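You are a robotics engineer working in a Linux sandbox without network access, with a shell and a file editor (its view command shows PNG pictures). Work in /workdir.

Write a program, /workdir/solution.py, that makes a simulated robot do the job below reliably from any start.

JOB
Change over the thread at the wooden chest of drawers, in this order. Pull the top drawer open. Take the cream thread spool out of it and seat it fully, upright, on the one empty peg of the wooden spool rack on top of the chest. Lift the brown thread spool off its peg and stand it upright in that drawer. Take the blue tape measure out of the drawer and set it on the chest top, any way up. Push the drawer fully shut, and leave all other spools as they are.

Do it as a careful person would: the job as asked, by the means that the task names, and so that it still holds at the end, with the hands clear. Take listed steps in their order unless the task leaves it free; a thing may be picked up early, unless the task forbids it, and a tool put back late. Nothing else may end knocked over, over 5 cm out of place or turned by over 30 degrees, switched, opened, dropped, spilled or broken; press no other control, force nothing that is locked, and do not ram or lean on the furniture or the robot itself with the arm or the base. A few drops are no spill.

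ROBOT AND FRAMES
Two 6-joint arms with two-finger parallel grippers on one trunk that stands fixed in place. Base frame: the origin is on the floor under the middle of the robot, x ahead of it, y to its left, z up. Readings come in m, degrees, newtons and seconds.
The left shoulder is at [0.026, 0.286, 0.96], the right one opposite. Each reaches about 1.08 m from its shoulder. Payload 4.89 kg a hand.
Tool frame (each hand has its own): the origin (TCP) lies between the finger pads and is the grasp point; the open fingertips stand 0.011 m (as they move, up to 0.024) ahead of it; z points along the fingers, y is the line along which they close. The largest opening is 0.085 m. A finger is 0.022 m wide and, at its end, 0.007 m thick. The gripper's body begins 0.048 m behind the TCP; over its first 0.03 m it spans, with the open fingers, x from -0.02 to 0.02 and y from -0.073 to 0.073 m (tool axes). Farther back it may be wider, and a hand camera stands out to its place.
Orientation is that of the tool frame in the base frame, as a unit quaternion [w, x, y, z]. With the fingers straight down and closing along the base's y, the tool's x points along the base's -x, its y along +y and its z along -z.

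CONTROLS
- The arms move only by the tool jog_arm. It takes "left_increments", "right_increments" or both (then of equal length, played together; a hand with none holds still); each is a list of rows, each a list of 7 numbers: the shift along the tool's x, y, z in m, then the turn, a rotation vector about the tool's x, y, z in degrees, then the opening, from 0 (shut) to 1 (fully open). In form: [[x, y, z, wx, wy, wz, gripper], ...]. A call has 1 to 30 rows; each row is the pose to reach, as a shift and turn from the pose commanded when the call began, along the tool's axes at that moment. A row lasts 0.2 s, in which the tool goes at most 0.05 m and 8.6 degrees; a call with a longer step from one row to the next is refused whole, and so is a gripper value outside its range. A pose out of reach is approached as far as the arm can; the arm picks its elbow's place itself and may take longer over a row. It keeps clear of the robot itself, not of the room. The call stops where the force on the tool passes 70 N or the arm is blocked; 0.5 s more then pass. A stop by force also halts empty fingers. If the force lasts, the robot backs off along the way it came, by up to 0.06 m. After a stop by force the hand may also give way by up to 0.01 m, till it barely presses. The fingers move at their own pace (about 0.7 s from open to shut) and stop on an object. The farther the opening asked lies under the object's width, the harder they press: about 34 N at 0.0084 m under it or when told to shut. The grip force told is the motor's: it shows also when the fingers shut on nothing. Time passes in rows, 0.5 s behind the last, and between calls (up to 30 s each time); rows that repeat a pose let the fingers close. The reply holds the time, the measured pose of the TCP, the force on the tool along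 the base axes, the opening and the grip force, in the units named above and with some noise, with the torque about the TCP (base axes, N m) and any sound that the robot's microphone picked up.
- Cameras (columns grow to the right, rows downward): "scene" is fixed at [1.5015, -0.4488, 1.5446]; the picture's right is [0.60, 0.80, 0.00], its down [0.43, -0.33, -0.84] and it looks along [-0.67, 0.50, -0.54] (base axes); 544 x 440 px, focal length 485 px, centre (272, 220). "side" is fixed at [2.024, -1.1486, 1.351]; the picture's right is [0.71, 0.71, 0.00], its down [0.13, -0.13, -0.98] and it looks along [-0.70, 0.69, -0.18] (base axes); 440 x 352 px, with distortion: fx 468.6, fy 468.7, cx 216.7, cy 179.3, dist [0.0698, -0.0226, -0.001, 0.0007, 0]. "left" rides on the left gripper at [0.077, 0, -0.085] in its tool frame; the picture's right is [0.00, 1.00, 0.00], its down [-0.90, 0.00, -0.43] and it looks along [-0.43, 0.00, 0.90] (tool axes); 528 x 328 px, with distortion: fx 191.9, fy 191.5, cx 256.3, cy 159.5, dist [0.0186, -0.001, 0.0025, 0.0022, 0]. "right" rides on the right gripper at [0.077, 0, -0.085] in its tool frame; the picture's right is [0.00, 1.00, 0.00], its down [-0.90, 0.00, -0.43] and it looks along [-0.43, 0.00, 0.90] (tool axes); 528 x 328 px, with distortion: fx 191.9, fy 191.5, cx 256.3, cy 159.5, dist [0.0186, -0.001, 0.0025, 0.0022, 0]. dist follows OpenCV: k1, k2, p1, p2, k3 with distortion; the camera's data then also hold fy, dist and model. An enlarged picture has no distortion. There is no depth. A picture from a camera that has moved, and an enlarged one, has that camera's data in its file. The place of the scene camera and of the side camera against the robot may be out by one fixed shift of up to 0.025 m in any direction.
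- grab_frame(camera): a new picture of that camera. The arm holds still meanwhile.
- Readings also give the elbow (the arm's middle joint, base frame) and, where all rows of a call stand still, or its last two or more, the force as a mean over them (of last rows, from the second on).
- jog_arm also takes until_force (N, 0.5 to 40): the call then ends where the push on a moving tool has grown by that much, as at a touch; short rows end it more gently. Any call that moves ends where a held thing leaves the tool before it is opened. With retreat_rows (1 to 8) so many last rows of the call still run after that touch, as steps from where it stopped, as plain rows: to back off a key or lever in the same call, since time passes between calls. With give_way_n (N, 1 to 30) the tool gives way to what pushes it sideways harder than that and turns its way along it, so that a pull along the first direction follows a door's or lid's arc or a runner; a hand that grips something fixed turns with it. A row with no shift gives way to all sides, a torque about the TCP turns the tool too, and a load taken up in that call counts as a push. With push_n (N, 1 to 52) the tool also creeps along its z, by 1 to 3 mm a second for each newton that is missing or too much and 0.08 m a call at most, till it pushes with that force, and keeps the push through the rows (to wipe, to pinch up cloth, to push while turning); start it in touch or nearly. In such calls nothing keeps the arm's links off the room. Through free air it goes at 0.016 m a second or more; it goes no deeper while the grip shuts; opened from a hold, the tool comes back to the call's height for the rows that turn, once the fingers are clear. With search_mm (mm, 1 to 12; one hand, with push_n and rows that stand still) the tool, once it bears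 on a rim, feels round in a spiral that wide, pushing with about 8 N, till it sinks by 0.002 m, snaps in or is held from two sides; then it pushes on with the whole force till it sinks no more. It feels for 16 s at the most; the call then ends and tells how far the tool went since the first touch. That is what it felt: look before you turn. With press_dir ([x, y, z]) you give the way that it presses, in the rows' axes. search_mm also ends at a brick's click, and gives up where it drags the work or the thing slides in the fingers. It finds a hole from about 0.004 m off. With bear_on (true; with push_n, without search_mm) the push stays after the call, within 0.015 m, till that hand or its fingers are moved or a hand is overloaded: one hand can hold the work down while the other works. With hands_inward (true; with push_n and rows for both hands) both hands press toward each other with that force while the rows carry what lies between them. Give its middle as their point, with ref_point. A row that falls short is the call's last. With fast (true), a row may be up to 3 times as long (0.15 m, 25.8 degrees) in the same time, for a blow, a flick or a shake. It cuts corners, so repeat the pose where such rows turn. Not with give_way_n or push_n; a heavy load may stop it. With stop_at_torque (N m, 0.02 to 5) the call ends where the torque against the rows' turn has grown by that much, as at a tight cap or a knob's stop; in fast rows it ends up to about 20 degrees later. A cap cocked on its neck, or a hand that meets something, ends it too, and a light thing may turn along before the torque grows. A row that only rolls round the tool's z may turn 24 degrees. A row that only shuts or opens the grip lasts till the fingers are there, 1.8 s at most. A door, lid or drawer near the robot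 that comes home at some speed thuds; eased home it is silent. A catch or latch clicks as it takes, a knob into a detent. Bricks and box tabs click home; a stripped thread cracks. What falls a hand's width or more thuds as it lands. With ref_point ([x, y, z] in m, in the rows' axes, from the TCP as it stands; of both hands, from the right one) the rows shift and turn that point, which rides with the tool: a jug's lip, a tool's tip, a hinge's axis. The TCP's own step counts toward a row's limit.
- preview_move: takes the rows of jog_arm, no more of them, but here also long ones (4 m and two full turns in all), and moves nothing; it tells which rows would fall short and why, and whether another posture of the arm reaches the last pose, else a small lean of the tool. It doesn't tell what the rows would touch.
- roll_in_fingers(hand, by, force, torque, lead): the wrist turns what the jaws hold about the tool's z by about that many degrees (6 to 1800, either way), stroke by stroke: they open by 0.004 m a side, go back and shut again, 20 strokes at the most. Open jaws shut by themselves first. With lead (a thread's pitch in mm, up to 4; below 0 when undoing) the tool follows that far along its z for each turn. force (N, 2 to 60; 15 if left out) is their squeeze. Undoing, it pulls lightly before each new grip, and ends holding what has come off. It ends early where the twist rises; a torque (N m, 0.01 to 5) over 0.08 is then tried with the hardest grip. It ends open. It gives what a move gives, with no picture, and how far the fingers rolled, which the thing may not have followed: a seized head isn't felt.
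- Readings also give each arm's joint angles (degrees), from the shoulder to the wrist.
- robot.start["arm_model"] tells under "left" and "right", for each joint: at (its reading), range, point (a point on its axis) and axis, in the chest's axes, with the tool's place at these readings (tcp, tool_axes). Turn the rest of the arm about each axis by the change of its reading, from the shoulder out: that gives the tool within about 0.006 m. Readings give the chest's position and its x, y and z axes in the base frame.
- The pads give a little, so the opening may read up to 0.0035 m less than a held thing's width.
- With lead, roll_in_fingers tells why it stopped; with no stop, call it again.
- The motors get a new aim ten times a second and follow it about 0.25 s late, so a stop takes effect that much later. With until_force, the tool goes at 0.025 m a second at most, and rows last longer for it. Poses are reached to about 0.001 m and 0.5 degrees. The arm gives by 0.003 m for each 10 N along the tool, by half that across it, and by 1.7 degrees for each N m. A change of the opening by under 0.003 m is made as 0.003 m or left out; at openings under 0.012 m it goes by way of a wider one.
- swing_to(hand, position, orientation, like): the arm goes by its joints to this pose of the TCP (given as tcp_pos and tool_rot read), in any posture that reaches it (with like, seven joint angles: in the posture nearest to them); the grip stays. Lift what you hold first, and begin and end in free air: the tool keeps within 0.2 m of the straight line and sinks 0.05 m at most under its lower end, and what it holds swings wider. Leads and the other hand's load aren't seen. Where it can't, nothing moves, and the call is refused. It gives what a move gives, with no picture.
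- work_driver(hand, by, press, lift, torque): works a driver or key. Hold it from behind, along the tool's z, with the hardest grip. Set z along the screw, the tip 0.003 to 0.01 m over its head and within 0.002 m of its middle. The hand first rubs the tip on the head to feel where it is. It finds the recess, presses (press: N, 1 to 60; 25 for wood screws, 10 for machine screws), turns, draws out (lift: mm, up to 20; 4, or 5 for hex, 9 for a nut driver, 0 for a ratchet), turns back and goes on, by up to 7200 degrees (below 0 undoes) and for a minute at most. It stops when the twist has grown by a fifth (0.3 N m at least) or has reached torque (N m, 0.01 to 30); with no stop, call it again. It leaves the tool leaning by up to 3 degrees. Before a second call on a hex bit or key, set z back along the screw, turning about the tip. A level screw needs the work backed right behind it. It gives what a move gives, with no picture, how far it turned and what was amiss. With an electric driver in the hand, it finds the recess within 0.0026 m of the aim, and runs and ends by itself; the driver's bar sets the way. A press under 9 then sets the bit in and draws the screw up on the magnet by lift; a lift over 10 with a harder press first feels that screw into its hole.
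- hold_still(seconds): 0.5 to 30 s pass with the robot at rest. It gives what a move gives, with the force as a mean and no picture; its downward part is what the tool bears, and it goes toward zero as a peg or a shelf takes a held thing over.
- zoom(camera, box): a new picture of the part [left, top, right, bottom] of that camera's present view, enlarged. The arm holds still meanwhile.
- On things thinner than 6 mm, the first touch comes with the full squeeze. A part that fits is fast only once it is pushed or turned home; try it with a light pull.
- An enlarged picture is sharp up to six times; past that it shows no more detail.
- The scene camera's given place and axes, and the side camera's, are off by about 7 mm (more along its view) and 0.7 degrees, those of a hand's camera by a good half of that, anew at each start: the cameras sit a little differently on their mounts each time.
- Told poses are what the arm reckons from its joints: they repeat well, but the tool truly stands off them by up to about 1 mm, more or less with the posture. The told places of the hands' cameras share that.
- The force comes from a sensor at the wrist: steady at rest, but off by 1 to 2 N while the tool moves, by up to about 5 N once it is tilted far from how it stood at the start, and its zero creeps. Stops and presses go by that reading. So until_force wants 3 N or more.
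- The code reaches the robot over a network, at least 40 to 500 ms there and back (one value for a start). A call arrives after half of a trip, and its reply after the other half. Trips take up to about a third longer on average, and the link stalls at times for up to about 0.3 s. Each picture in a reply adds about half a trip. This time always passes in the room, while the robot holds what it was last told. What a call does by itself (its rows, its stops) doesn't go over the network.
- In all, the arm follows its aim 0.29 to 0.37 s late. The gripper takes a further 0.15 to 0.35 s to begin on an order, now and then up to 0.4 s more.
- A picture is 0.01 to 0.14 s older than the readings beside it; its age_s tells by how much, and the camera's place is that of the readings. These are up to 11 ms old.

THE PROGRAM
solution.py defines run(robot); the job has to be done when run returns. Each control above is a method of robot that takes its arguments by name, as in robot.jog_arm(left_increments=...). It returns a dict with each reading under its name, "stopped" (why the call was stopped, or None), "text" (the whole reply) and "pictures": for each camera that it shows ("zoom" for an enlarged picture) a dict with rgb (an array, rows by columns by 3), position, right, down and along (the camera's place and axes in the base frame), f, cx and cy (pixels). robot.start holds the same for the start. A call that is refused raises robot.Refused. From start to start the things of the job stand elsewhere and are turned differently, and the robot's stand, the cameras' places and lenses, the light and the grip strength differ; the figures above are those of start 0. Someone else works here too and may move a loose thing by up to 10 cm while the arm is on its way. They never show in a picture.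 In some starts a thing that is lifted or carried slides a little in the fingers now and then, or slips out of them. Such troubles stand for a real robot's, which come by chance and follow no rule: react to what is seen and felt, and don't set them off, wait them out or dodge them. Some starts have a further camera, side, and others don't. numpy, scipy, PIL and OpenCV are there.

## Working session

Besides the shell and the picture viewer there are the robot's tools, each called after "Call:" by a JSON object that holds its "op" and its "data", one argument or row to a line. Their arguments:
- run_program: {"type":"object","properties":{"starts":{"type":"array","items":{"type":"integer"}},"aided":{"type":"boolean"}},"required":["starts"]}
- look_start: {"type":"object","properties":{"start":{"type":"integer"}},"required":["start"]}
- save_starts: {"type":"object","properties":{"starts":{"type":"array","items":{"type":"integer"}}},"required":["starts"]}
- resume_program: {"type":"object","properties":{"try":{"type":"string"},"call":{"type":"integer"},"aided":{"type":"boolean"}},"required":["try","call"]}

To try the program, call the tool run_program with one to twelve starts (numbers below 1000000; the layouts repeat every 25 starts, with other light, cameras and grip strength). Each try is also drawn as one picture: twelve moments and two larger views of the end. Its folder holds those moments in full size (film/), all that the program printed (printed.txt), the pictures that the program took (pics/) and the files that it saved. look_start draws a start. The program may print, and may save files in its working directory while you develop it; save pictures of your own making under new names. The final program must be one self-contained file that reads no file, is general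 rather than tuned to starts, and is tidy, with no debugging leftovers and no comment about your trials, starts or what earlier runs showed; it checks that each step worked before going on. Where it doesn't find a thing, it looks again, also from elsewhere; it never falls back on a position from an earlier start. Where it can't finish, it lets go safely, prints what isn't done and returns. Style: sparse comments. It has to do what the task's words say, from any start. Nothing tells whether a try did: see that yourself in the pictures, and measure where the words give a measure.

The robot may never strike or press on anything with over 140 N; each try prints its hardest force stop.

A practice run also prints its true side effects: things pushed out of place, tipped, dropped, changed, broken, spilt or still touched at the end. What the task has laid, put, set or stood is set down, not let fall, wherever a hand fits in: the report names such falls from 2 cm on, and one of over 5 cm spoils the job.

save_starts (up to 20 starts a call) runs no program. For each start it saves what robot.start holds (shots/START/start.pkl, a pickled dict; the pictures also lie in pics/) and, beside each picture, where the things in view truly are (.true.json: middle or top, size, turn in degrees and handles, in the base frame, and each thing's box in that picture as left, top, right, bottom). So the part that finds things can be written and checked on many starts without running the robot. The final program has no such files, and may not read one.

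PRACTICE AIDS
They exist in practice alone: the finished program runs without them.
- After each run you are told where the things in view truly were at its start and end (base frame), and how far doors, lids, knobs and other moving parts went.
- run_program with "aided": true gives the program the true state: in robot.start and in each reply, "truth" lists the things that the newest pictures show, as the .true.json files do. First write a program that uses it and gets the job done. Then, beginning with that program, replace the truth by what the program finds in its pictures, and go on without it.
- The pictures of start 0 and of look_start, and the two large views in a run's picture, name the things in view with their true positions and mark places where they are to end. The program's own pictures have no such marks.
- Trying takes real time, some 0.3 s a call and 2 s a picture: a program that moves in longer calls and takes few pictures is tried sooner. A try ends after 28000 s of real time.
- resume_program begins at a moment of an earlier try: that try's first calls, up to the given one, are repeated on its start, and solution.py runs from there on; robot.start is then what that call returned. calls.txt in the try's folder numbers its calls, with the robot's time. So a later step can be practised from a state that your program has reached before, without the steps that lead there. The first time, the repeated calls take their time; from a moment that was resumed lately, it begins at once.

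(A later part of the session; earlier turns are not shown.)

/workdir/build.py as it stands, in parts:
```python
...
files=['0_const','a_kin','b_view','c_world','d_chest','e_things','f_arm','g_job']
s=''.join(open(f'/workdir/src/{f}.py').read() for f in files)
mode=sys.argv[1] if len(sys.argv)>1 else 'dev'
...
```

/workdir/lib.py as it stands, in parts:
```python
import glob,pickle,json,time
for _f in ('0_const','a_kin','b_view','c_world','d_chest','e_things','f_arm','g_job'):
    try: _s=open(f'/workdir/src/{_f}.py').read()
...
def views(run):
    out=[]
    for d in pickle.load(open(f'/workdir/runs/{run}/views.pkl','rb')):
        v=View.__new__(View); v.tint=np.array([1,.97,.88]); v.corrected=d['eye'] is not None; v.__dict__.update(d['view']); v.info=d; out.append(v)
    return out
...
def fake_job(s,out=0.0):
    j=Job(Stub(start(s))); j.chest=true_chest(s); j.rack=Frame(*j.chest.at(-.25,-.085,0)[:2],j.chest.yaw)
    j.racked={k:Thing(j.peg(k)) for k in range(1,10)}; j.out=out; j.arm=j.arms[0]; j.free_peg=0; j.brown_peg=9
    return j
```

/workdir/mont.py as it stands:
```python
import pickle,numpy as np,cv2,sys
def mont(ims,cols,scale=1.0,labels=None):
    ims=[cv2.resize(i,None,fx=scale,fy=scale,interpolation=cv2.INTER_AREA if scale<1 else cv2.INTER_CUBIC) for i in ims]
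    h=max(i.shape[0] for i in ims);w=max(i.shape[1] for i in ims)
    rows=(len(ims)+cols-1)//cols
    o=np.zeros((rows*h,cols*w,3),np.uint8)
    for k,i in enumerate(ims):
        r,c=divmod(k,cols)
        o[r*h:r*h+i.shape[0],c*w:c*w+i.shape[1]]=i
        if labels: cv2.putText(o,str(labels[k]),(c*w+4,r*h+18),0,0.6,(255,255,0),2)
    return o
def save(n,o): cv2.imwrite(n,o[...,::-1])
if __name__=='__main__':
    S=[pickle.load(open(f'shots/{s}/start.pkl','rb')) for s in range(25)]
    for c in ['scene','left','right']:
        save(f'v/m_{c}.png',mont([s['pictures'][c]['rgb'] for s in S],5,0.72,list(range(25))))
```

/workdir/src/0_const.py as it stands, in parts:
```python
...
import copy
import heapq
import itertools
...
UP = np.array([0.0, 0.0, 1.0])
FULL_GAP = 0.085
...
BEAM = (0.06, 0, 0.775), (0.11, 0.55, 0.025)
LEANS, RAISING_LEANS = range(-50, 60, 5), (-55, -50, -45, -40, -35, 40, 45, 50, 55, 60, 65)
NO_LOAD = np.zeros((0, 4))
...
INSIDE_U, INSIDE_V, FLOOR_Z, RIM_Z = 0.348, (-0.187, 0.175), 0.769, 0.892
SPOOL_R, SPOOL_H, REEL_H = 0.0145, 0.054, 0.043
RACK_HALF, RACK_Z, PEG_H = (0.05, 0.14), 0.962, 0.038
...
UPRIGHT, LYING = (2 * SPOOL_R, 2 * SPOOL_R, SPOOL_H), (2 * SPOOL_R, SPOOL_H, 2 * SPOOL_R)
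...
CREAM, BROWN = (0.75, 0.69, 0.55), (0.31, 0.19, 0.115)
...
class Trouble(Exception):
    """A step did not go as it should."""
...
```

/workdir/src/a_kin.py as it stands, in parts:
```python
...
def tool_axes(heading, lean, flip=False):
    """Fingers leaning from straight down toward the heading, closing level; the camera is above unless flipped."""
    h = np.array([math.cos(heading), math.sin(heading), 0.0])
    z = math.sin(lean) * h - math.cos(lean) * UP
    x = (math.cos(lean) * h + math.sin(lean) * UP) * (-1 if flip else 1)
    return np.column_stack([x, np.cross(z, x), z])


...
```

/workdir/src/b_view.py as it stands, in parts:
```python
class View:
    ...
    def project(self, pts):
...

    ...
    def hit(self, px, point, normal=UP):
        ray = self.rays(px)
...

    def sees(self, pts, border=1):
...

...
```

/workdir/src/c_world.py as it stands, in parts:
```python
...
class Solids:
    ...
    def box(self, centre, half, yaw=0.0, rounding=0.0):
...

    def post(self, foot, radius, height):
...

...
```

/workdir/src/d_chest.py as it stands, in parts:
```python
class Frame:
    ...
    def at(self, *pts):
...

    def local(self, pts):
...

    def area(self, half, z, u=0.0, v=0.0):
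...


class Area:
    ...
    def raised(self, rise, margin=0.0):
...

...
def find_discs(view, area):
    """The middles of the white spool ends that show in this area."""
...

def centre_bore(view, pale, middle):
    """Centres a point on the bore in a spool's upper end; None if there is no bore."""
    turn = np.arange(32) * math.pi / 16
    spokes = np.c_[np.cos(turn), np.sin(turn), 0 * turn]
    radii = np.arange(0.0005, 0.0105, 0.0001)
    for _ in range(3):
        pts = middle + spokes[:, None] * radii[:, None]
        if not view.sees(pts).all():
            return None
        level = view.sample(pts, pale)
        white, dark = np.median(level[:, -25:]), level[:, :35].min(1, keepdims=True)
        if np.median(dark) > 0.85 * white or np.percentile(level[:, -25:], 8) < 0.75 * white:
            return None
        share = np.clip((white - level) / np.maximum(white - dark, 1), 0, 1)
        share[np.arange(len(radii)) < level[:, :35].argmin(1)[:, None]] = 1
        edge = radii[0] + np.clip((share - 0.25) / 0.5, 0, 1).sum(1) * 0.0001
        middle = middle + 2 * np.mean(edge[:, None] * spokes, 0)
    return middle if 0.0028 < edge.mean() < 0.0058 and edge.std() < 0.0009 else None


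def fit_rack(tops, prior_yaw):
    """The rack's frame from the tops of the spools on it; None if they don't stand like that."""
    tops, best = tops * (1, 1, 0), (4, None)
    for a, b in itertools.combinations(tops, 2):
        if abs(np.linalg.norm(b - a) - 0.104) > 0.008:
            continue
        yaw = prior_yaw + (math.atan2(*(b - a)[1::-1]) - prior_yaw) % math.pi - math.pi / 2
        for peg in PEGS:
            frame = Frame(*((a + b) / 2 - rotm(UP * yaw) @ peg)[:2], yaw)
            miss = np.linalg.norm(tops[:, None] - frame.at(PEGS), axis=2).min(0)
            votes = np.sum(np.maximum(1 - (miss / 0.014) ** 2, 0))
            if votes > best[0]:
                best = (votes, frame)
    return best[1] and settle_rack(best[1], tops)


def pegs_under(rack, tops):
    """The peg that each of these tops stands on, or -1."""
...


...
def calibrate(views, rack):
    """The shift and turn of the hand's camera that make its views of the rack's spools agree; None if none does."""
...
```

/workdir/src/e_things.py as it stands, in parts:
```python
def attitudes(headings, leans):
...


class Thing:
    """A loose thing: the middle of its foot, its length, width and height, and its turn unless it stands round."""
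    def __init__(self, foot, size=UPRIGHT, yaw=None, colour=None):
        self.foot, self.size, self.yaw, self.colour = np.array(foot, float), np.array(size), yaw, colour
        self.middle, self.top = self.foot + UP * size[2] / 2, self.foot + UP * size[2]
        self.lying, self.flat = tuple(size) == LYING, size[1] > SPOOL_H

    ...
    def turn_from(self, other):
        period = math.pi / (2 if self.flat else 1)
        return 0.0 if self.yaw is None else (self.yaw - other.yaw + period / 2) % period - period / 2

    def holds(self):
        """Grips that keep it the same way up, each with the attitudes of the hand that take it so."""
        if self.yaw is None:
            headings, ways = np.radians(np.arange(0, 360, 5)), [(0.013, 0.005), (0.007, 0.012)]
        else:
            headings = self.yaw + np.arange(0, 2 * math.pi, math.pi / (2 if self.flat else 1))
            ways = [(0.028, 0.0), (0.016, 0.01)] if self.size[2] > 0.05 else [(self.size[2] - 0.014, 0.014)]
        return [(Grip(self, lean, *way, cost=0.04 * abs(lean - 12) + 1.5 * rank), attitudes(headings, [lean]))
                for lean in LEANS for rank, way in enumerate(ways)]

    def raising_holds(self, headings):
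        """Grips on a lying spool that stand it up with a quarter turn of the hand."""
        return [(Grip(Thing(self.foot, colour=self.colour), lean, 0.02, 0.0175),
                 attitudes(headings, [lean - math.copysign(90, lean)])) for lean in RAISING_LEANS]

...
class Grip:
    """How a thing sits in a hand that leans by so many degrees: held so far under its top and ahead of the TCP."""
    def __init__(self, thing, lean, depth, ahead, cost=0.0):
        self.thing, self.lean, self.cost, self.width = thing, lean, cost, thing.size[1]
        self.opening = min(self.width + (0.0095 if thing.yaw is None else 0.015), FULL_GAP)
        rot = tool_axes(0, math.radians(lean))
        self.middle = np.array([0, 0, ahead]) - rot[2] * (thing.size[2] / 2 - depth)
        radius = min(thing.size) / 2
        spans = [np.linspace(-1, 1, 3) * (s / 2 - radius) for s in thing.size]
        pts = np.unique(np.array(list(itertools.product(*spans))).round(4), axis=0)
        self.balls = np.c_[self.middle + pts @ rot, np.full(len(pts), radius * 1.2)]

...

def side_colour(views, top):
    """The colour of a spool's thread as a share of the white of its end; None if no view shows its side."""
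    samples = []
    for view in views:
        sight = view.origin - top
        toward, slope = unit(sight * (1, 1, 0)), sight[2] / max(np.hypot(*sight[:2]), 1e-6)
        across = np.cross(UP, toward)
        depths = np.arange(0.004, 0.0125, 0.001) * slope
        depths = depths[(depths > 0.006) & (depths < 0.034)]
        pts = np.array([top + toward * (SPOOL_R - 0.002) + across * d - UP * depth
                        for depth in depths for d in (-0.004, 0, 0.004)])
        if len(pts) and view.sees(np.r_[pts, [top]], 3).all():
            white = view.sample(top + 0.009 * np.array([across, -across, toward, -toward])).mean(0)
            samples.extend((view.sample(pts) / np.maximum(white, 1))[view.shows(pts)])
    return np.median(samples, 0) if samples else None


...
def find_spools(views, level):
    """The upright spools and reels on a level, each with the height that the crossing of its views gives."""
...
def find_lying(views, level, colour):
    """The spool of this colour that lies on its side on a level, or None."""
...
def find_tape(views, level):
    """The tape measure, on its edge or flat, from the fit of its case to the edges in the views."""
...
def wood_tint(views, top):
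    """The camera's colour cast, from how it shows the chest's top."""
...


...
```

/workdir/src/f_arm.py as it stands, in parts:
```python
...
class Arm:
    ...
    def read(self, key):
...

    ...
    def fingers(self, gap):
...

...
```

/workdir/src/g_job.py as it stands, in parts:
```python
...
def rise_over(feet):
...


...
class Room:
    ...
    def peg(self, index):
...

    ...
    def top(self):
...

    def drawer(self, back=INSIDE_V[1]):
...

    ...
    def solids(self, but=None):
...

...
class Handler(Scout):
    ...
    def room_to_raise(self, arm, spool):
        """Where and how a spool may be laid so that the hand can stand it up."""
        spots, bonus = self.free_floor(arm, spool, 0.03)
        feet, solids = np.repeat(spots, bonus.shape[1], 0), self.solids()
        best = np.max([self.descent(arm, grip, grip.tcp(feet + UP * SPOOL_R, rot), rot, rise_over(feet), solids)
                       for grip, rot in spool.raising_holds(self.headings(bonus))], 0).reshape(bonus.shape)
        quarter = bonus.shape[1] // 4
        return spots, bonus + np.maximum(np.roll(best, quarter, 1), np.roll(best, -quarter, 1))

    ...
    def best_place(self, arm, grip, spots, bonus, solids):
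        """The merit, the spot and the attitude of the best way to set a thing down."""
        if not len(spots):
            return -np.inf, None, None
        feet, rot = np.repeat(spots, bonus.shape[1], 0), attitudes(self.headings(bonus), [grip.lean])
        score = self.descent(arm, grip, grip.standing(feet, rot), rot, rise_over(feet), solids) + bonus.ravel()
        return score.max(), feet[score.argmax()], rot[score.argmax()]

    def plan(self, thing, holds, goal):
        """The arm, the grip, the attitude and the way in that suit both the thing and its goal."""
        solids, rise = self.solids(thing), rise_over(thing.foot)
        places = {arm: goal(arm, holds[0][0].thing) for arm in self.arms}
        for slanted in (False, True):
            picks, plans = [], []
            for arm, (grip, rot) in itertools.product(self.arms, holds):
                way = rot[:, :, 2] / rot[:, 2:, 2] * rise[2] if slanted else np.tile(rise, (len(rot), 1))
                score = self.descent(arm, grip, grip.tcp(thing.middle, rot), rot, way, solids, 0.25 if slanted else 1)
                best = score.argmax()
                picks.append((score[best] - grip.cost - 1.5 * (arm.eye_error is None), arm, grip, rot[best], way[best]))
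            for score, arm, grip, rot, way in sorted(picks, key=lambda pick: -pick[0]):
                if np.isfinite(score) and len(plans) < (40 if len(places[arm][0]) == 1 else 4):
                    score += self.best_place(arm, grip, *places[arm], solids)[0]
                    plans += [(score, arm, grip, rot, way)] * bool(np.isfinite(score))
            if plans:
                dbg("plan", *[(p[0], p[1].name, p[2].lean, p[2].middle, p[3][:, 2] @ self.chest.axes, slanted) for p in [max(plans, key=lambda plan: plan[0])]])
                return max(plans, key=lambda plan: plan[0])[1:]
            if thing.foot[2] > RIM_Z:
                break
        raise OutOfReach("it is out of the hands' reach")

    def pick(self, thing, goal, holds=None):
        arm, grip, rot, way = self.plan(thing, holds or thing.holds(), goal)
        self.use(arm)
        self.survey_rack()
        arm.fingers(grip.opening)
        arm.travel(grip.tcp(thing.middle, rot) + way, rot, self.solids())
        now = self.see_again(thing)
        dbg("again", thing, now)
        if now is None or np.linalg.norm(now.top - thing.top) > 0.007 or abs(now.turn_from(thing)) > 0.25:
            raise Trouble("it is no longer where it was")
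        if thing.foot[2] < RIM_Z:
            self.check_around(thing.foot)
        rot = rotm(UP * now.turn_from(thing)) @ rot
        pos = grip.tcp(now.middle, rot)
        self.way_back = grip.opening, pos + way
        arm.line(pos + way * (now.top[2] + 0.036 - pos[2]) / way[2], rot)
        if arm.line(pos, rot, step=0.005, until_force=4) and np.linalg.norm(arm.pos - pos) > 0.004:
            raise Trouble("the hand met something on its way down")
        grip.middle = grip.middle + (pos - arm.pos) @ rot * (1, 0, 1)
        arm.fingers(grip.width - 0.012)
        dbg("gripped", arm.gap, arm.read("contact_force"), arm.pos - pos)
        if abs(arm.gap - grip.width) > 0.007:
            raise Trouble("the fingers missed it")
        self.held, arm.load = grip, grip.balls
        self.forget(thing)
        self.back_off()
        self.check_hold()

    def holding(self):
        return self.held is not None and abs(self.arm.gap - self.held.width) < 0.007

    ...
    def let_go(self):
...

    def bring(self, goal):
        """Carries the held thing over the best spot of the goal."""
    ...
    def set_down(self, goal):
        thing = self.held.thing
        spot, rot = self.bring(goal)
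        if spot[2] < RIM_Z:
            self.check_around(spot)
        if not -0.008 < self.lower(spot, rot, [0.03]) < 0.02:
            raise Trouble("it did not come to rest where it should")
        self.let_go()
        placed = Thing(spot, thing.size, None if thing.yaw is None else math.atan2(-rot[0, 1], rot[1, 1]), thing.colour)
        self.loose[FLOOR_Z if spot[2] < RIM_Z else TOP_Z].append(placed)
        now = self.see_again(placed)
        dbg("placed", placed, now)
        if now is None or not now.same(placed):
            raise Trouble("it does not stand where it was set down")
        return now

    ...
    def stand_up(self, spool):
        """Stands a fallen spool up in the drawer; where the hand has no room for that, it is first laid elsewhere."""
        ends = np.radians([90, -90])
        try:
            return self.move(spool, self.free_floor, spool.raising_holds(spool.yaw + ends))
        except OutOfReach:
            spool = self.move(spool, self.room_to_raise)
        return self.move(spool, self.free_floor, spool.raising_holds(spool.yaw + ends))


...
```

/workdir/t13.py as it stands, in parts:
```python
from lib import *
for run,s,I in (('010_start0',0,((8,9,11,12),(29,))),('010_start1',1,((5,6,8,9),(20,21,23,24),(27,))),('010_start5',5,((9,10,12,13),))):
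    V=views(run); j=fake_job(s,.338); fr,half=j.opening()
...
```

```bash
cd /workdir && cat > t15.py <<'E'
from lib import *
import lib
vs=views('011_start4'); j=fake_job(4,0.34); z=RACK_Z+SPOOL_H
t=time.time()
tops=np.concatenate([find_discs(v,j.rack.area(np.add(RACK_HALF,.11),z)) for v in vs[1:4]])
r=fit_rack(tops,j.rack.yaw); print(r.origin,j.rack.origin,pegs_under(r,tops),time.time()-t)
print(calibrate(vs[1:4],r), wood_tint(vs[1:4],j.top()))
tiles=[vs[i] for i in (8,9,11,12)]
for sp in find_spools(tiles,j.drawer()): print(j.chest.local(sp.foot),sp.size[2],sp.colour)
tp=find_tape(tiles,j.drawer()); print(tp.foot,tp.yaw,tp.size)
for sp in find_spools(vs[18:20],j.rack.area(RACK_HALF,RACK_Z)): print(j.chest.local(sp.top))
lib.dbg=lambda *a: print(*a)
print('cream',find_lying(tiles,j.drawer(),CREAM),'brown',find_lying(tiles,j.drawer(),BROWN))
vs=views('011_start18'); j=fake_job(18,0.34); t=time.time()
sp=find_lying([vs[24]],j.drawer(),BROWN); print(time.time()-t, sp and (sp.foot,math.degrees(sp.yaw)))
save('v/a.png',mont([v.rgb for v in tiles],2))
E
python3 t15.py
```

```text
[0.9597 0.2446 0.    ] [0.9617 0.2409 0.    ] [5 1 6 7 2 3 8 4 9 5 1 6 2 7 3 8 4 9 5 1 6 2 7 3 8] 0.8679442405700684
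[-0.0028 -0.0031 -0.0028  0.0002  0.0061 -0.0011] [0.8085 0.7785 0.6881]
[-0.0491 -0.4769  0.769 ] 0.05495894533830581 [0.6269 0.5724 0.4544]
[-0.0003 -0.3931  0.769 ] 0.043968017666696 [0.6161 0.5226 0.2451]
[ 0.0995 -0.393   0.769 ] 0.04414301469398774 [0.2548 0.357  0.3595]
[ 0.1992 -0.3928  0.769 ] 0.044309901281326614 [0.5758 0.3636 0.4192]
[-0.1971 -0.3941  0.769 ] 0.048500000000383015 [0.659  0.379  0.2297]
[0.7704 0.4475 0.769 ] 2.9047784679077857 [0.072 0.032 0.067]
[-0.2726 -0.1895  1.0176]
[-0.2264 -0.189   1.0177]
[-0.2721 -0.1375  1.0178]
[-0.2265 -0.1374  1.0177]
[-0.2722 -0.0859  1.0177]
[-0.2265 -0.0859  1.0178]
[-0.2723 -0.0344  1.0177]
[-0.2266 -0.034   1.0177]
[-0.2723  0.0169  1.0181]
[-0.2266  0.0169  1.0181]
lyingfit 0.018901016508544255 [ 0.6835  0.5893 -0.3977] [0.0142 0.0254 0.0093 0.0064]
lyingfit 0.08780562650763918 [ 0.3923  0.3168 -0.4712] [0.     0.     0.     0.0198]
cream None brown None
lyingfit 0.45866669290007833 [0.9537 0.0688 3.0123] [0.3489 0.3464 0.3599 0.3549]
0.7548308372497559 (array([0.9537, 0.0688, 0.769 ]), 172.59097934956543)
```

View /workdir/v/a.png

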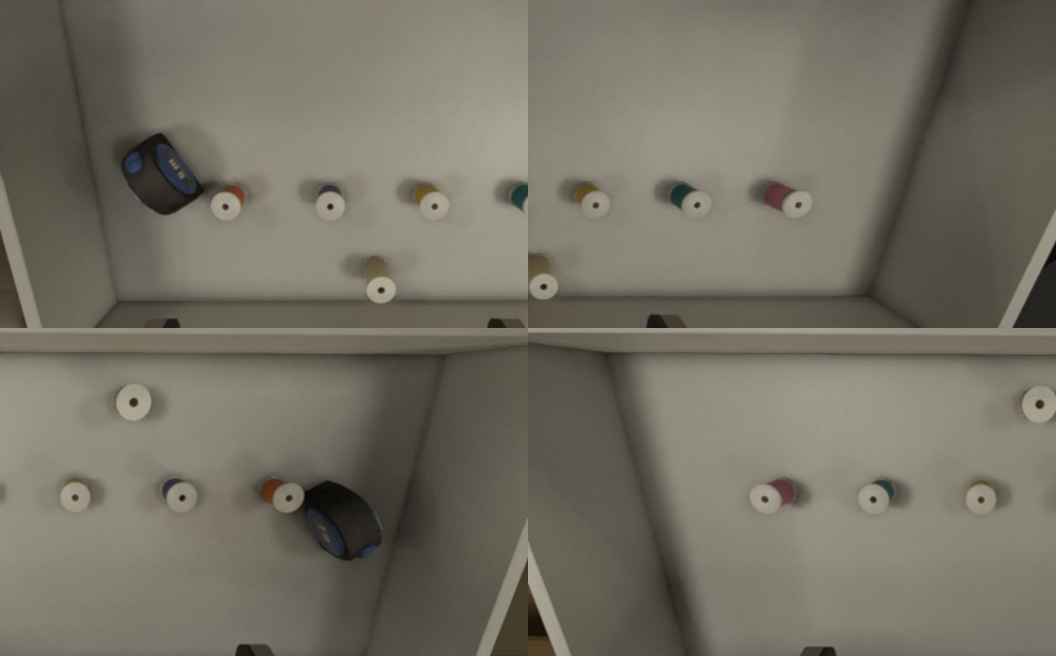

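```bash
cd /workdir && cat > t16.py <<'E'
from lib import *
import lib,inspect
src=open('src/d_chest.py').read(); f=src[src.index('def centre_bore'):src.index('def fit_rack')]
f=f.replace("            return None\n        share","            R.append(('early',middle,np.median(dark)/white,np.percentile(level[:, -25:], 8)/white)); return None\n        share").replace("    return middle if","    R.append(('end',middle,edge.mean()*1000,edge.std()*1000))\n    return middle if")
lib.R=R=[]; exec(f,lib.__dict__)
tot=[]
for run,idx in (('011_start4',(8,9,11,12)),('011_start18',(10,11,13,14)),('011_start2',None),('011_start5',None),('011_start8',None),('011_start1',None),('010_start0',None)):
    vs=views(run); s=int(run.split('start')[1]); j=fake_job(s,.34)
    idx=idx or [i for i,v in enumerate(vs) if 200<v.focal[0]<480 and v.origin[2]>1.1 and abs(v.info['gap']-.085)<.003][:4]
    for i in idx:
        R.clear(); v=vs[i]; d=find_discs(v,j.drawer().raised(.0485)); out=[]
        for u in np.arange(-2,3)*.1:
            top=j.chest.at(u,-.395,FLOOR_Z+.043)
            if not v.sees(top,15): continue
            p=v.hit(v.project(top),UP*(FLOOR_Z+.0485))
            r=[x for x in R if np.linalg.norm(x[1]-p)<.012]
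            ok=any(np.linalg.norm(d-p,axis=1)<.012)
            out.append(('+' if ok else '-')+(f"{r[0][0][0:2]} {r[0][2]:.2f} {r[0][3]:.2f}" if r else 'nopeak'))
        print(run,i,out)
E
python3 t16.py
```

```text
011_start4 8 ['-en 2.74 0.03', '-en 2.75 0.02', '+en 2.83 0.05']
011_start4 9 ['+en 2.80 0.05', '+en 2.83 0.04', '+en 2.97 0.04']
011_start4 11 ['+en 2.84 0.04', '-en 2.76 0.06', '+en 2.87 0.02']
011_start4 12 ['+en 2.83 0.03', '+en 2.81 0.03', '+en 2.97 0.04']
011_start18 10 ['+en 2.85 0.05', '-en 2.80 0.03', '+en 2.92 0.05']
011_start18 11 ['+en 2.87 0.05', '+en 2.90 0.03', '+en 3.02 0.04']
011_start18 13 ['+en 2.80 0.04', '+en 2.83 0.04', '+en 2.91 0.04']
011_start18 14 ['-en 2.78 0.03', '+en 2.87 0.04', '+en 2.91 0.04', '+en 2.94 0.05']
011_start2 6 ['+en 2.96 0.05', '+en 2.97 0.07', '+en 2.99 0.05']
011_start2 7 ['+en 2.91 0.04', '+en 3.05 0.03', '+en 3.15 0.04']
011_start2 9 ['+en 3.12 0.04', '+en 2.99 0.07', '+en 2.92 0.08']
011_start2 10 ['+en 2.98 0.03', '+en 2.96 0.04', '+en 3.04 0.04']
011_start5 9 ['+en 2.97 0.04', '+en 2.88 0.04', '+en 3.05 0.02']
011_start5 10 ['+en 2.89 0.06', '+en 3.08 0.05', '+en 3.03 0.04', '+en 3.07 0.07']
011_start5 12 ['+en 2.99 0.05', '+en 3.01 0.05', '+en 2.99 0.04', '+en 3.06 0.07']
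011_start5 13 ['+en 2.87 0.08', '+en 2.97 0.04', '+en 3.07 0.04', '+en 3.03 0.03', '+en 3.08 0.06']
011_start8 9 ['-en 2.62 0.08', '-en 2.61 0.07', '-en 2.77 0.04', '-en 2.78 0.08', '-en 2.65 0.05']
011_start8 10 ['-en 2.65 0.08', '-en 2.71 0.05', '+en 2.92 0.05', '+en 2.86 0.04', '+en 2.84 0.04']
011_start8 12 ['+en 2.82 0.07', '-en 2.77 0.03', '+en 2.90 0.05', '+en 2.94 0.05']
011_start8 13 ['-en 2.75 0.05', '+en 2.81 0.05', '+en 2.86 0.05', '+en 2.97 0.05', '+en 3.02 0.06']
011_start1 10 ['+en 2.89 0.04', '+en 2.90 0.05', '+en 2.98 0.05']
011_start1 11 ['+en 3.01 0.06', '+en 3.01 0.07', '+en 3.14 0.05']
011_start1 13 ['+en 3.14 0.04', '+en 2.98 0.07', '+en 2.92 0.09']
011_start1 14 ['+en 2.98 0.08', '+en 3.03 0.04', '+en 3.09 0.04']
010_start0 9 ['+en 3.04 0.07', '+en 3.00 0.06', '+en 3.07 0.05']
010_start0 10 ['+en 3.08 0.06', '+en 3.09 0.04', '+en 3.15 0.05']
010_start0 12 ['+en 3.04 0.06', '+en 3.05 0.05', '+en 3.13 0.06']
010_start0 13 ['+en 2.97 0.04', '+en 3.08 0.04', '+en 3.09 0.05', '+en 3.17 0.04']
```

```bash
cd /workdir && sed -i 's/0.0028 < edge.mean() < 0.0058/0.002 < edge.mean() < 0.0058/' src/d_chest.py && cat > t17.py <<'E'
from lib import *
import lib,sys
s=int(sys.argv[1])
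j=fake_job(s,.34)
for a in j.arms: a.eye_error=np.zeros(6)
j.racked[0]=Thing(j.peg(0))
base=[Thing(j.chest.at(u,-.395,FLOOR_Z),(.029,.029,.043)) for u in np.arange(-2,3)*.1]
rng=np.random.default_rng(s)
for k in range(22):
    yaw=rng.uniform(0,math.pi); ext=np.array([abs(math.sin(yaw))*.027+abs(math.cos(yaw))*.0145,abs(math.cos(yaw))*.027+abs(math.sin(yaw))*.0145])
    u,v=rng.uniform(-.4,.2),rng.uniform(-.58,-.12)
    u=np.clip(u,-.348+ext[0],.348); v=np.clip(v,-.527+ext[1],-.165-ext[1])
    sp=Thing(j.chest.at(u,v,FLOOR_Z),LYING,yaw+j.chest.yaw,BROWN)
    if min(np.linalg.norm(b.foot-sp.foot) for b in base)<.04: continue
    j.loose[FLOOR_Z]=base+[sp]; t=time.time(); res='none'
    try:
        arm,grip,rot,way=j.plan(sp,sp.raising_holds(sp.yaw+np.radians([90,-90])),j.free_floor); res=f'raise {arm.name} {grip.lean} {way}'
    except OutOfReach:
        try:
            arm,grip,rot,way=j.plan(sp,sp.holds(),j.room_to_raise); res=f'shift {arm.name} {grip.lean} {way}'
        except OutOfReach: pass
    print(s,f"u{u:.3f} v{v:.3f} yaw{math.degrees(yaw):.0f}",res,f"{time.time()-t:.1f}s")
E
(python3 t17.py 18 > v/o1.txt &  python3 t17.py 4 > v/o2.txt; wait); cat v/o1.txt v/o2.txt
```

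```text
18 u0.030 v-0.451 yaw72 shift right 5 [0.    0.    0.125] 2.7s
18 u0.182 v-0.321 yaw15 none 2.7s
18 u-0.054 v-0.361 yaw116 none 4.0s
18 u-0.212 v-0.241 yaw22 raise right 60 [ 0.0271 -0.0669  0.125 ] 1.3s
18 u0.133 v-0.195 yaw163 none 2.8s
18 u0.043 v-0.271 yaw5 none 4.0s
18 u-0.017 v-0.503 yaw113 none 3.9s
18 u0.072 v-0.503 yaw113 none 3.4s
18 u-0.322 v-0.407 yaw166 shift right 30 [0.    0.    0.125] 5.7s
18 u-0.035 v-0.327 yaw99 shift right 0 [0.    0.    0.125] 4.8s
18 u-0.202 v-0.292 yaw157 raise left 45 [0.    0.    0.125] 0.5s
18 u-0.323 v-0.496 yaw153 none 3.6s
18 u-0.318 v-0.498 yaw131 raise right -40 [0.    0.    0.125] 1.1s
18 u-0.163 v-0.257 yaw34 raise right 60 [0.    0.    0.125] 1.3s
18 u-0.271 v-0.477 yaw126 raise right 55 [0.    0.    0.125] 1.3s
18 u-0.329 v-0.498 yaw9 none 4.0s
18 u-0.256 v-0.190 yaw62 none 3.7s
18 u0.159 v-0.249 yaw169 none 2.9s
18 u-0.055 v-0.392 yaw117 none 3.8s
18 u-0.081 v-0.234 yaw125 none 3.3s
4 u-0.093 v-0.194 yaw170 none 6.0s
4 u-0.295 v-0.195 yaw144 none 4.3s
4 u0.141 v-0.361 yaw98 shift left 5 [0.    0.    0.125] 6.8s
4 u0.073 v-0.185 yaw77 none 6.2s
4 u0.181 v-0.189 yaw67 none 5.1s
4 u-0.035 v-0.256 yaw32 shift left -30 [0.0163 0.0703 0.125 ] 7.8s
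4 u-0.001 v-0.498 yaw170 raise left 60 [ 0.0411 -0.0593  0.125 ] 1.7s
4 u-0.104 v-0.350 yaw90 raise left 45 [0.    0.    0.125] 1.6s
4 u-0.190 v-0.477 yaw173 raise left 60 [0.    0.    0.125] 1.0s
4 u-0.015 v-0.181 yaw94 none 5.1s
4 u-0.239 v-0.186 yaw105 none 4.1s
4 u0.016 v-0.226 yaw39 shift left -40 [0.0109 0.1043 0.125 ] 6.4s
4 u-0.267 v-0.196 yaw31 none 4.2s
4 u-0.171 v-0.240 yaw159 raise left 60 [-0.0295  0.0658  0.125 ] 0.6s
4 u0.149 v-0.333 yaw8 shift left 5 [0.    0.    0.125] 4.8s
4 u0.174 v-0.180 yaw90 none 4.8s
4 u-0.216 v-0.209 yaw71 none 4.4s
```

```bash
cd /workdir && python3 - <<'E'
def sub(f,a,b,n=1):
    s=open(f'src/{f}.py').read(); assert s.count(a)>=1,(f,a); 
    if n==1: assert s.count(a)==1,(f,a,s.count(a))
    open(f'src/{f}.py','w').write(s.replace(a,b))
s=open('src/e_things.py').read()
a=s.index('    def holds(self)'); b=s.index('    def raising_holds')
s=s[:a]+'''    def crosswise(self):
        return Thing(self.foot, self.size[[1, 0, 2]], self.yaw + math.pi / 2, self.colour)

    def holds(self):
        """Grips that keep it the same way up, each with the attitudes of the hand that take it so."""
        if self.yaw is None:
            sides, headings, ways = [self], np.radians(np.arange(0, 360, 5)), [(0.013, 0.005), (0.007, 0.012)]
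        elif self.size[2] > SPOOL_H:
            sides, headings, ways = [self], np.radians([0, 180]), [(0.028, 0.0), (0.016, 0.01)]
        else:
            sides, headings, ways = [self, self.crosswise()], np.radians([0, 180]), [(self.size[2] / 2, 0.0165)]
        return [(Grip(side, lean, *way, 0.04 * abs(lean - 12) + 1.5 * rank), attitudes(headings + (side.yaw or 0), [lean]))
                for side in sides for lean in LEANS for rank, way in enumerate(ways)]

'''+s[b:]
s=s.replace('''self.lying, self.flat = tuple(size) == LYING, size[1] > SPOOL_H''','''self.lying = yaw is not None and colour is not None''')
s=s.replace('''        period = math.pi / (2 if self.flat else 1)
''','''        period = math.pi / (2 if self.size[:2].min() > SPOOL_H else 1)
''')
s=s.replace("(0.0095 if thing.yaw is None else 0.015)","(0.0095 if self.width < 0.03 else 0.015)")
open('src/e_things.py','w').write(s)
sub('g_job','''        quarter = bonus.shape[1] // 4
        return spots, bonus + np.maximum(np.roll(best, quarter, 1), np.roll(best, -quarter, 1))''','''        best = np.maximum(best, np.roll(best, bonus.shape[1] // 2, 1))
        return spots, bonus + np.roll(best, bonus.shape[1] // 4 * (spool.size[1] == SPOOL_H), 1)''')
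sub('g_job','''        solids, rise = self.solids(thing), rise_over(thing.foot)
        places = {arm: goal(arm, holds[0][0].thing) for arm in self.arms}
''','''        solids, rise, goal = self.solids(thing), rise_over(thing.foot), functools.cache(goal)
''')
sub('g_job','''                if np.isfinite(score) and len(plans) < (40 if len(places[arm][0]) == 1 else 4):
                    score += self.best_place(arm, grip, *places[arm], solids)[0]
''','''                if np.isfinite(score) and len(plans) < (40 if len(goal(arm, grip.thing)[0]) == 1 else 4):
                    score += self.best_place(arm, grip, *goal(arm, grip.thing), solids)[0]
''')
sub('0_const','import heapq','import functools\nimport heapq')
sub('e_things','''        return [(Grip(Thing(self.foot, colour=self.colour), lean, 0.02, 0.0175),
                 attitudes(headings, [lean - math.copysign(90, lean)])) for lean in RAISING_LEANS]''','''        raised = Thing(self.foot, colour=self.colour)
        return [(Grip(raised, lean, 0.02, 0.0175), attitudes(headings, [lean - math.copysign(90, lean)]))
                for lean in RAISING_LEANS]''')
E
cat >> t17.py <<'E'
E
sed -i "s/        except OutOfReach: pass/        except OutOfReach:\n            try: arm,grip,rot,way=j.plan(sp,sp.holds(),j.free_floor); res=f'ONLYPICK {arm.name} {grip.lean}'\n            except OutOfReach: pass/; s/res=f'shift {arm.name} {grip.lean} {way}'/res=f'shift {arm.name} {grip.lean} w{grip.width} {way}'/" t17.py
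(python3 t17.py 18 > v/o1.txt &  python3 t17.py 4 > v/o2.txt; wait); cat v/o1.txt v/o2.txt | grep -v raise
```

```text
18 u0.030 v-0.451 yaw72 shift right 5 w0.029 [0.    0.    0.125] 5.7s
18 u0.182 v-0.321 yaw15 none 1.0s
18 u-0.054 v-0.361 yaw116 shift right 0 w0.029 [0.    0.    0.125] 3.9s
18 u0.133 v-0.195 yaw163 none 1.1s
18 u0.043 v-0.271 yaw5 none 3.3s
18 u-0.017 v-0.503 yaw113 none 3.3s
18 u0.072 v-0.503 yaw113 none 1.7s
18 u-0.322 v-0.407 yaw166 shift right 30 w0.054 [0.    0.    0.125] 4.3s
18 u-0.035 v-0.327 yaw99 shift right 0 w0.054 [0.    0.    0.125] 4.5s
18 u-0.323 v-0.496 yaw153 none 4.2s
18 u-0.329 v-0.498 yaw9 none 4.9s
18 u-0.256 v-0.190 yaw62 none 5.6s
18 u0.159 v-0.249 yaw169 none 1.2s
18 u-0.055 v-0.392 yaw117 shift right 0 w0.029 [0.    0.    0.125] 3.8s
18 u-0.081 v-0.234 yaw125 none 4.4s
4 u-0.093 v-0.194 yaw170 none 4.4s
4 u-0.295 v-0.195 yaw144 none 3.4s
4 u0.141 v-0.361 yaw98 shift left 0 w0.029 [0.    0.    0.125] 7.8s
4 u0.073 v-0.185 yaw77 none 5.8s
4 u0.181 v-0.189 yaw67 none 5.9s
4 u-0.035 v-0.256 yaw32 shift left -20 w0.029 [0.    0.    0.125] 4.8s
4 u-0.015 v-0.181 yaw94 none 4.7s
4 u-0.239 v-0.186 yaw105 none 2.8s
4 u0.016 v-0.226 yaw39 shift left -40 w0.054 [0.0109 0.1043 0.125 ] 5.9s
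4 u-0.267 v-0.196 yaw31 none 3.0s
4 u0.149 v-0.333 yaw8 shift left 5 w0.054 [0.    0.    0.125] 7.9s
4 u0.174 v-0.180 yaw90 none 5.4s
4 u-0.216 v-0.209 yaw71 none 3.3s
```

```bash
cd /workdir && python3 - <<'E'
def sub(f,a,b,n=1):
    s=open(f'src/{f}.py').read(); assert s.count(a)>=1,(f,a); 
    if n==1: assert s.count(a)==1,(f,a,s.count(a))
    open(f'src/{f}.py','w').write(s.replace(a,b))
s=open('src/e_things.py').read()
a=s.index('    def crosswise'); b=s.index('def side_colour')
s=s[:a]+'''    def holds(self):
        """Grips that keep it the same way up, each with the attitudes of the hand that take it so."""
        if self.yaw is None:
            turns, skews, ways = np.radians(np.arange(0, 360, 5)), [0], [(0.013, 0.005), (0.007, 0.012)]
        elif self.size[2] > SPOOL_H:
            turns, skews, ways = self.yaw + HALF_TURNS, [0], [(0.028, 0.0), (0.016, 0.01)]
        else:
            turns, skews, ways = self.yaw + HALF_TURNS, range(0, 180, 15 if self.lying else 90), [(0.0145, 0.0165)]
        grips = [Grip(self, lean, *way, math.radians(skew), 1.5 * rank)
                 for skew in skews for lean in LEANS for rank, way in enumerate(ways)]
        return [(grip, grip.attitudes(turns)) for grip in grips]

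    def raising_holds(self, yaws):
        """Grips on a spool lying at these turns that stand it up with a quarter turn of the hand."""
        raised = Thing(self.foot, colour=self.colour)
        return [(Grip(raised, lean, 0.02, 0.0175), attitudes(yaws + math.pi / 2, [lean - math.copysign(90, lean)]))
                for lean in LEANS if abs(lean) >= 35]

    def add_to(self, solids):
        if self.yaw is None:
            solids.post(self.foot, self.size[0] / 2, self.size[2])
        else:
            solids.box(self.middle, self.size / 2, self.yaw)


class Grip:
    """How a thing sits in a leaning hand: held so far under its top and ahead of the TCP, and turned by the skew."""

    def __init__(self, thing, lean, depth, ahead, skew=0.0, cost=0.0):
        self.thing, self.lean, self.skew = thing, lean, skew
        self.cost = cost + 0.04 * abs(lean - 12) + 1.5 * abs(math.sin(2 * skew))
        rot = self.attitudes(np.zeros(1))[0]
        self.width = thing.size @ np.abs(rot[:, 1])
        self.opening = min(self.width + (0.0095 if self.width < 0.03 else 0.015), FULL_GAP)
        self.middle = np.array([0, 0, ahead]) - rot[2] * (thing.size[2] / 2 - depth)
        radius = min(thing.size) / 2
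        spans = [np.linspace(-1, 1, 3) * (s / 2 - radius) for s in thing.size]
        pts = np.unique(np.array(list(itertools.product(*spans))).round(4), axis=0)
        self.balls = np.c_[self.middle + pts @ rot, np.full(len(pts), radius * 1.2)]

    def attitudes(self, yaws):
        return attitudes(yaws + self.skew, [self.lean])

    def tcp(self, middle, rot):
        return middle - rot @ self.middle

    def standing(self, foot, rot):
        return self.tcp(foot + UP * self.thing.size[2] / 2, rot)

    def left_at(self, foot, rot):
        yaw = None if self.thing.yaw is None else math.atan2(rot[0, 1], -rot[1, 1]) - self.skew
        return Thing(foot, self.thing.size, yaw, self.thing.colour)


'''+s[b:]
open('src/e_things.py','w').write(s)
sub('0_const','LEANS, RAISING_LEANS = range(-50, 60, 5), (-55, -50, -45, -40, -35, 40, 45, 50, 55, 60, 65)','LEANS = range(-50, 70, 5)\nHALF_TURNS = np.array([0, math.pi])')
sub('0_const','import functools\n','')
sub('g_job','''        best = np.maximum(best, np.roll(best, bonus.shape[1] // 2, 1))
        return spots, bonus + np.roll(best, bonus.shape[1] // 4 * (spool.size[1] == SPOOL_H), 1)''','''        return spots, bonus + np.maximum(best, np.roll(best, bonus.shape[1] // 2, 1))''')
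sub('g_job','''        solids, rise, goal = self.solids(thing), rise_over(thing.foot), functools.cache(goal)
''','''        solids, rise = self.solids(thing), rise_over(thing.foot)
        places = {arm: goal(arm, holds[0][0].thing) for arm in self.arms}
''')
sub('g_job','''(40 if len(goal(arm, grip.thing)[0]) == 1 else 4):
                    score += self.best_place(arm, grip, *goal(arm, grip.thing), solids)[0]
''','''(40 if len(places[arm][0]) == 1 else 4):
                    score += self.best_place(arm, grip, *places[arm], solids)[0]
''')
sub('g_job','attitudes(self.headings(bonus), [grip.lean])','grip.attitudes(self.headings(bonus))')
sub('g_job','''        ends = np.radians([90, -90])
''','')
sub('g_job','spool.yaw + ends','spool.yaw + HALF_TURNS',2)
sub('g_job','''        thing = self.held.thing
        spot, rot = self.bring(goal)
''','''        spot, rot = self.bring(goal)
''')
sub('g_job','''        self.let_go()
        placed = Thing(spot, thing.size, None if thing.yaw is None else math.atan2(-rot[0, 1], rot[1, 1]), thing.colour)
''','''        placed = self.held.left_at(spot, rot)
        self.let_go()
''')
sub('g_job','''        arm.fingers(grip.width - 0.012)
''','''        arm.fingers(thing.size.min() - 0.012)
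''')
sub('g_job','''        if abs(arm.gap - grip.width) > 0.007:
            raise Trouble("the fingers missed it")
''','''        if not thing.size.min() - 0.006 < arm.gap < grip.width + 0.006:
            raise Trouble("the fingers missed it")
''')
sub('g_job','abs(self.arm.gap - self.held.width) < 0.007','self.arm.gap > self.held.thing.size.min() - 0.006')
E
sed -i 's/sp.yaw+np.radians(\[90,-90\])/sp.yaw+HALF_TURNS/; s/w{grip.width}/skew{math.degrees(grip.skew):.0f}/; s/rng.uniform(-.4,.2)/rng.uniform(-.4,.05)/' t17.py
python3 -c "
from lib import *
r=tool_axes(.3,.2); print(math.atan2(r[0,1],-r[1,1]), math.atan2(-r[0,1],r[1,1]))"
(python3 t17.py 18 > v/o1.txt &  python3 t17.py 4 > v/o2.txt; wait); cat v/o1.txt v/o2.txt
```

```text
0.3 -2.8415926535897933
18 u-0.077 v-0.451 yaw72 shift right 0 skew0 [0.    0.    0.125] 16.5s
18 u0.036 v-0.321 yaw15 shift right 15 skew15 [0.    0.    0.125] 10.5s
18 u-0.140 v-0.361 yaw116 shift right 0 skew45 [0.    0.    0.125] 17.8s
18 u-0.259 v-0.241 yaw22 raise right 60 [ 0.0271 -0.0669  0.125 ] 1.4s
18 u-0.000 v-0.195 yaw163 none 29.9s
18 u-0.068 v-0.271 yaw5 raise right 60 [0.    0.    0.125] 0.7s
18 u-0.113 v-0.503 yaw113 shift right -25 skew165 [0.    0.    0.125] 13.2s
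18 u-0.046 v-0.503 yaw113 shift right -25 skew165 [0.    0.    0.125] 13.6s
18 u-0.327 v-0.407 yaw166 shift right 10 skew15 [0.    0.    0.125] 14.4s
18 u-0.126 v-0.327 yaw99 shift right 0 skew0 [0.    0.    0.125] 26.4s
18 u-0.252 v-0.292 yaw157 raise right 65 [0.    0.    0.125] 0.8s
18 u-0.323 v-0.496 yaw153 none 38.8s
18 u-0.318 v-0.498 yaw131 raise right -40 [0.    0.    0.125] 1.4s
18 u-0.222 v-0.257 yaw34 raise right 60 [0.    0.    0.125] 1.4s
18 u-0.304 v-0.477 yaw126 raise right 60 [0.    0.    0.125] 0.9s
18 u-0.329 v-0.498 yaw9 none 37.5s
18 u-0.247 v-0.420 yaw135 shift right 10 skew45 [0.    0.    0.125] 17.7s
18 u-0.292 v-0.190 yaw62 none 36.7s
18 u0.020 v-0.249 yaw169 raise right 65 [-0.0107 -0.0573  0.125 ] 0.6s
18 u-0.142 v-0.392 yaw117 shift right 0 skew30 [0.    0.    0.125] 16.5s
18 u-0.160 v-0.234 yaw125 shift right -30 skew165 [ 0.0252 -0.0676  0.125 ] 22.5s
4 u-0.170 v-0.194 yaw170 none 28.8s
4 u-0.320 v-0.195 yaw144 none 27.0s
4 u-0.045 v-0.185 yaw77 none 41.5s
4 u0.036 v-0.189 yaw67 none 43.4s
4 u-0.126 v-0.256 yaw32 shift left -25 skew45 [0.    0.    0.125] 14.1s
4 u-0.100 v-0.498 yaw170 raise left 60 [ 0.0411 -0.0593  0.125 ] 1.6s
4 u-0.178 v-0.350 yaw90 shift left 0 skew0 [0.    0.    0.125] 17.5s
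4 u-0.243 v-0.477 yaw173 raise left 60 [0.    0.    0.125] 1.3s
4 u-0.111 v-0.181 yaw94 none 31.1s
4 u-0.279 v-0.186 yaw105 none 26.3s
4 u-0.088 v-0.226 yaw39 shift left -35 skew15 [-0.0138  0.0864  0.125 ] 18.6s
4 u-0.300 v-0.196 yaw31 none 24.3s
4 u-0.228 v-0.240 yaw159 raise left 60 [-0.0295  0.0658  0.125 ] 1.0s
4 u0.012 v-0.333 yaw8 shift left 0 skew30 [0.    0.    0.125] 20.6s
4 u-0.276 v-0.407 yaw148 raise left 65 [0.    0.    0.125] 0.5s
4 u0.030 v-0.180 yaw90 none 39.6s
4 u-0.262 v-0.209 yaw71 none 25.4s
```

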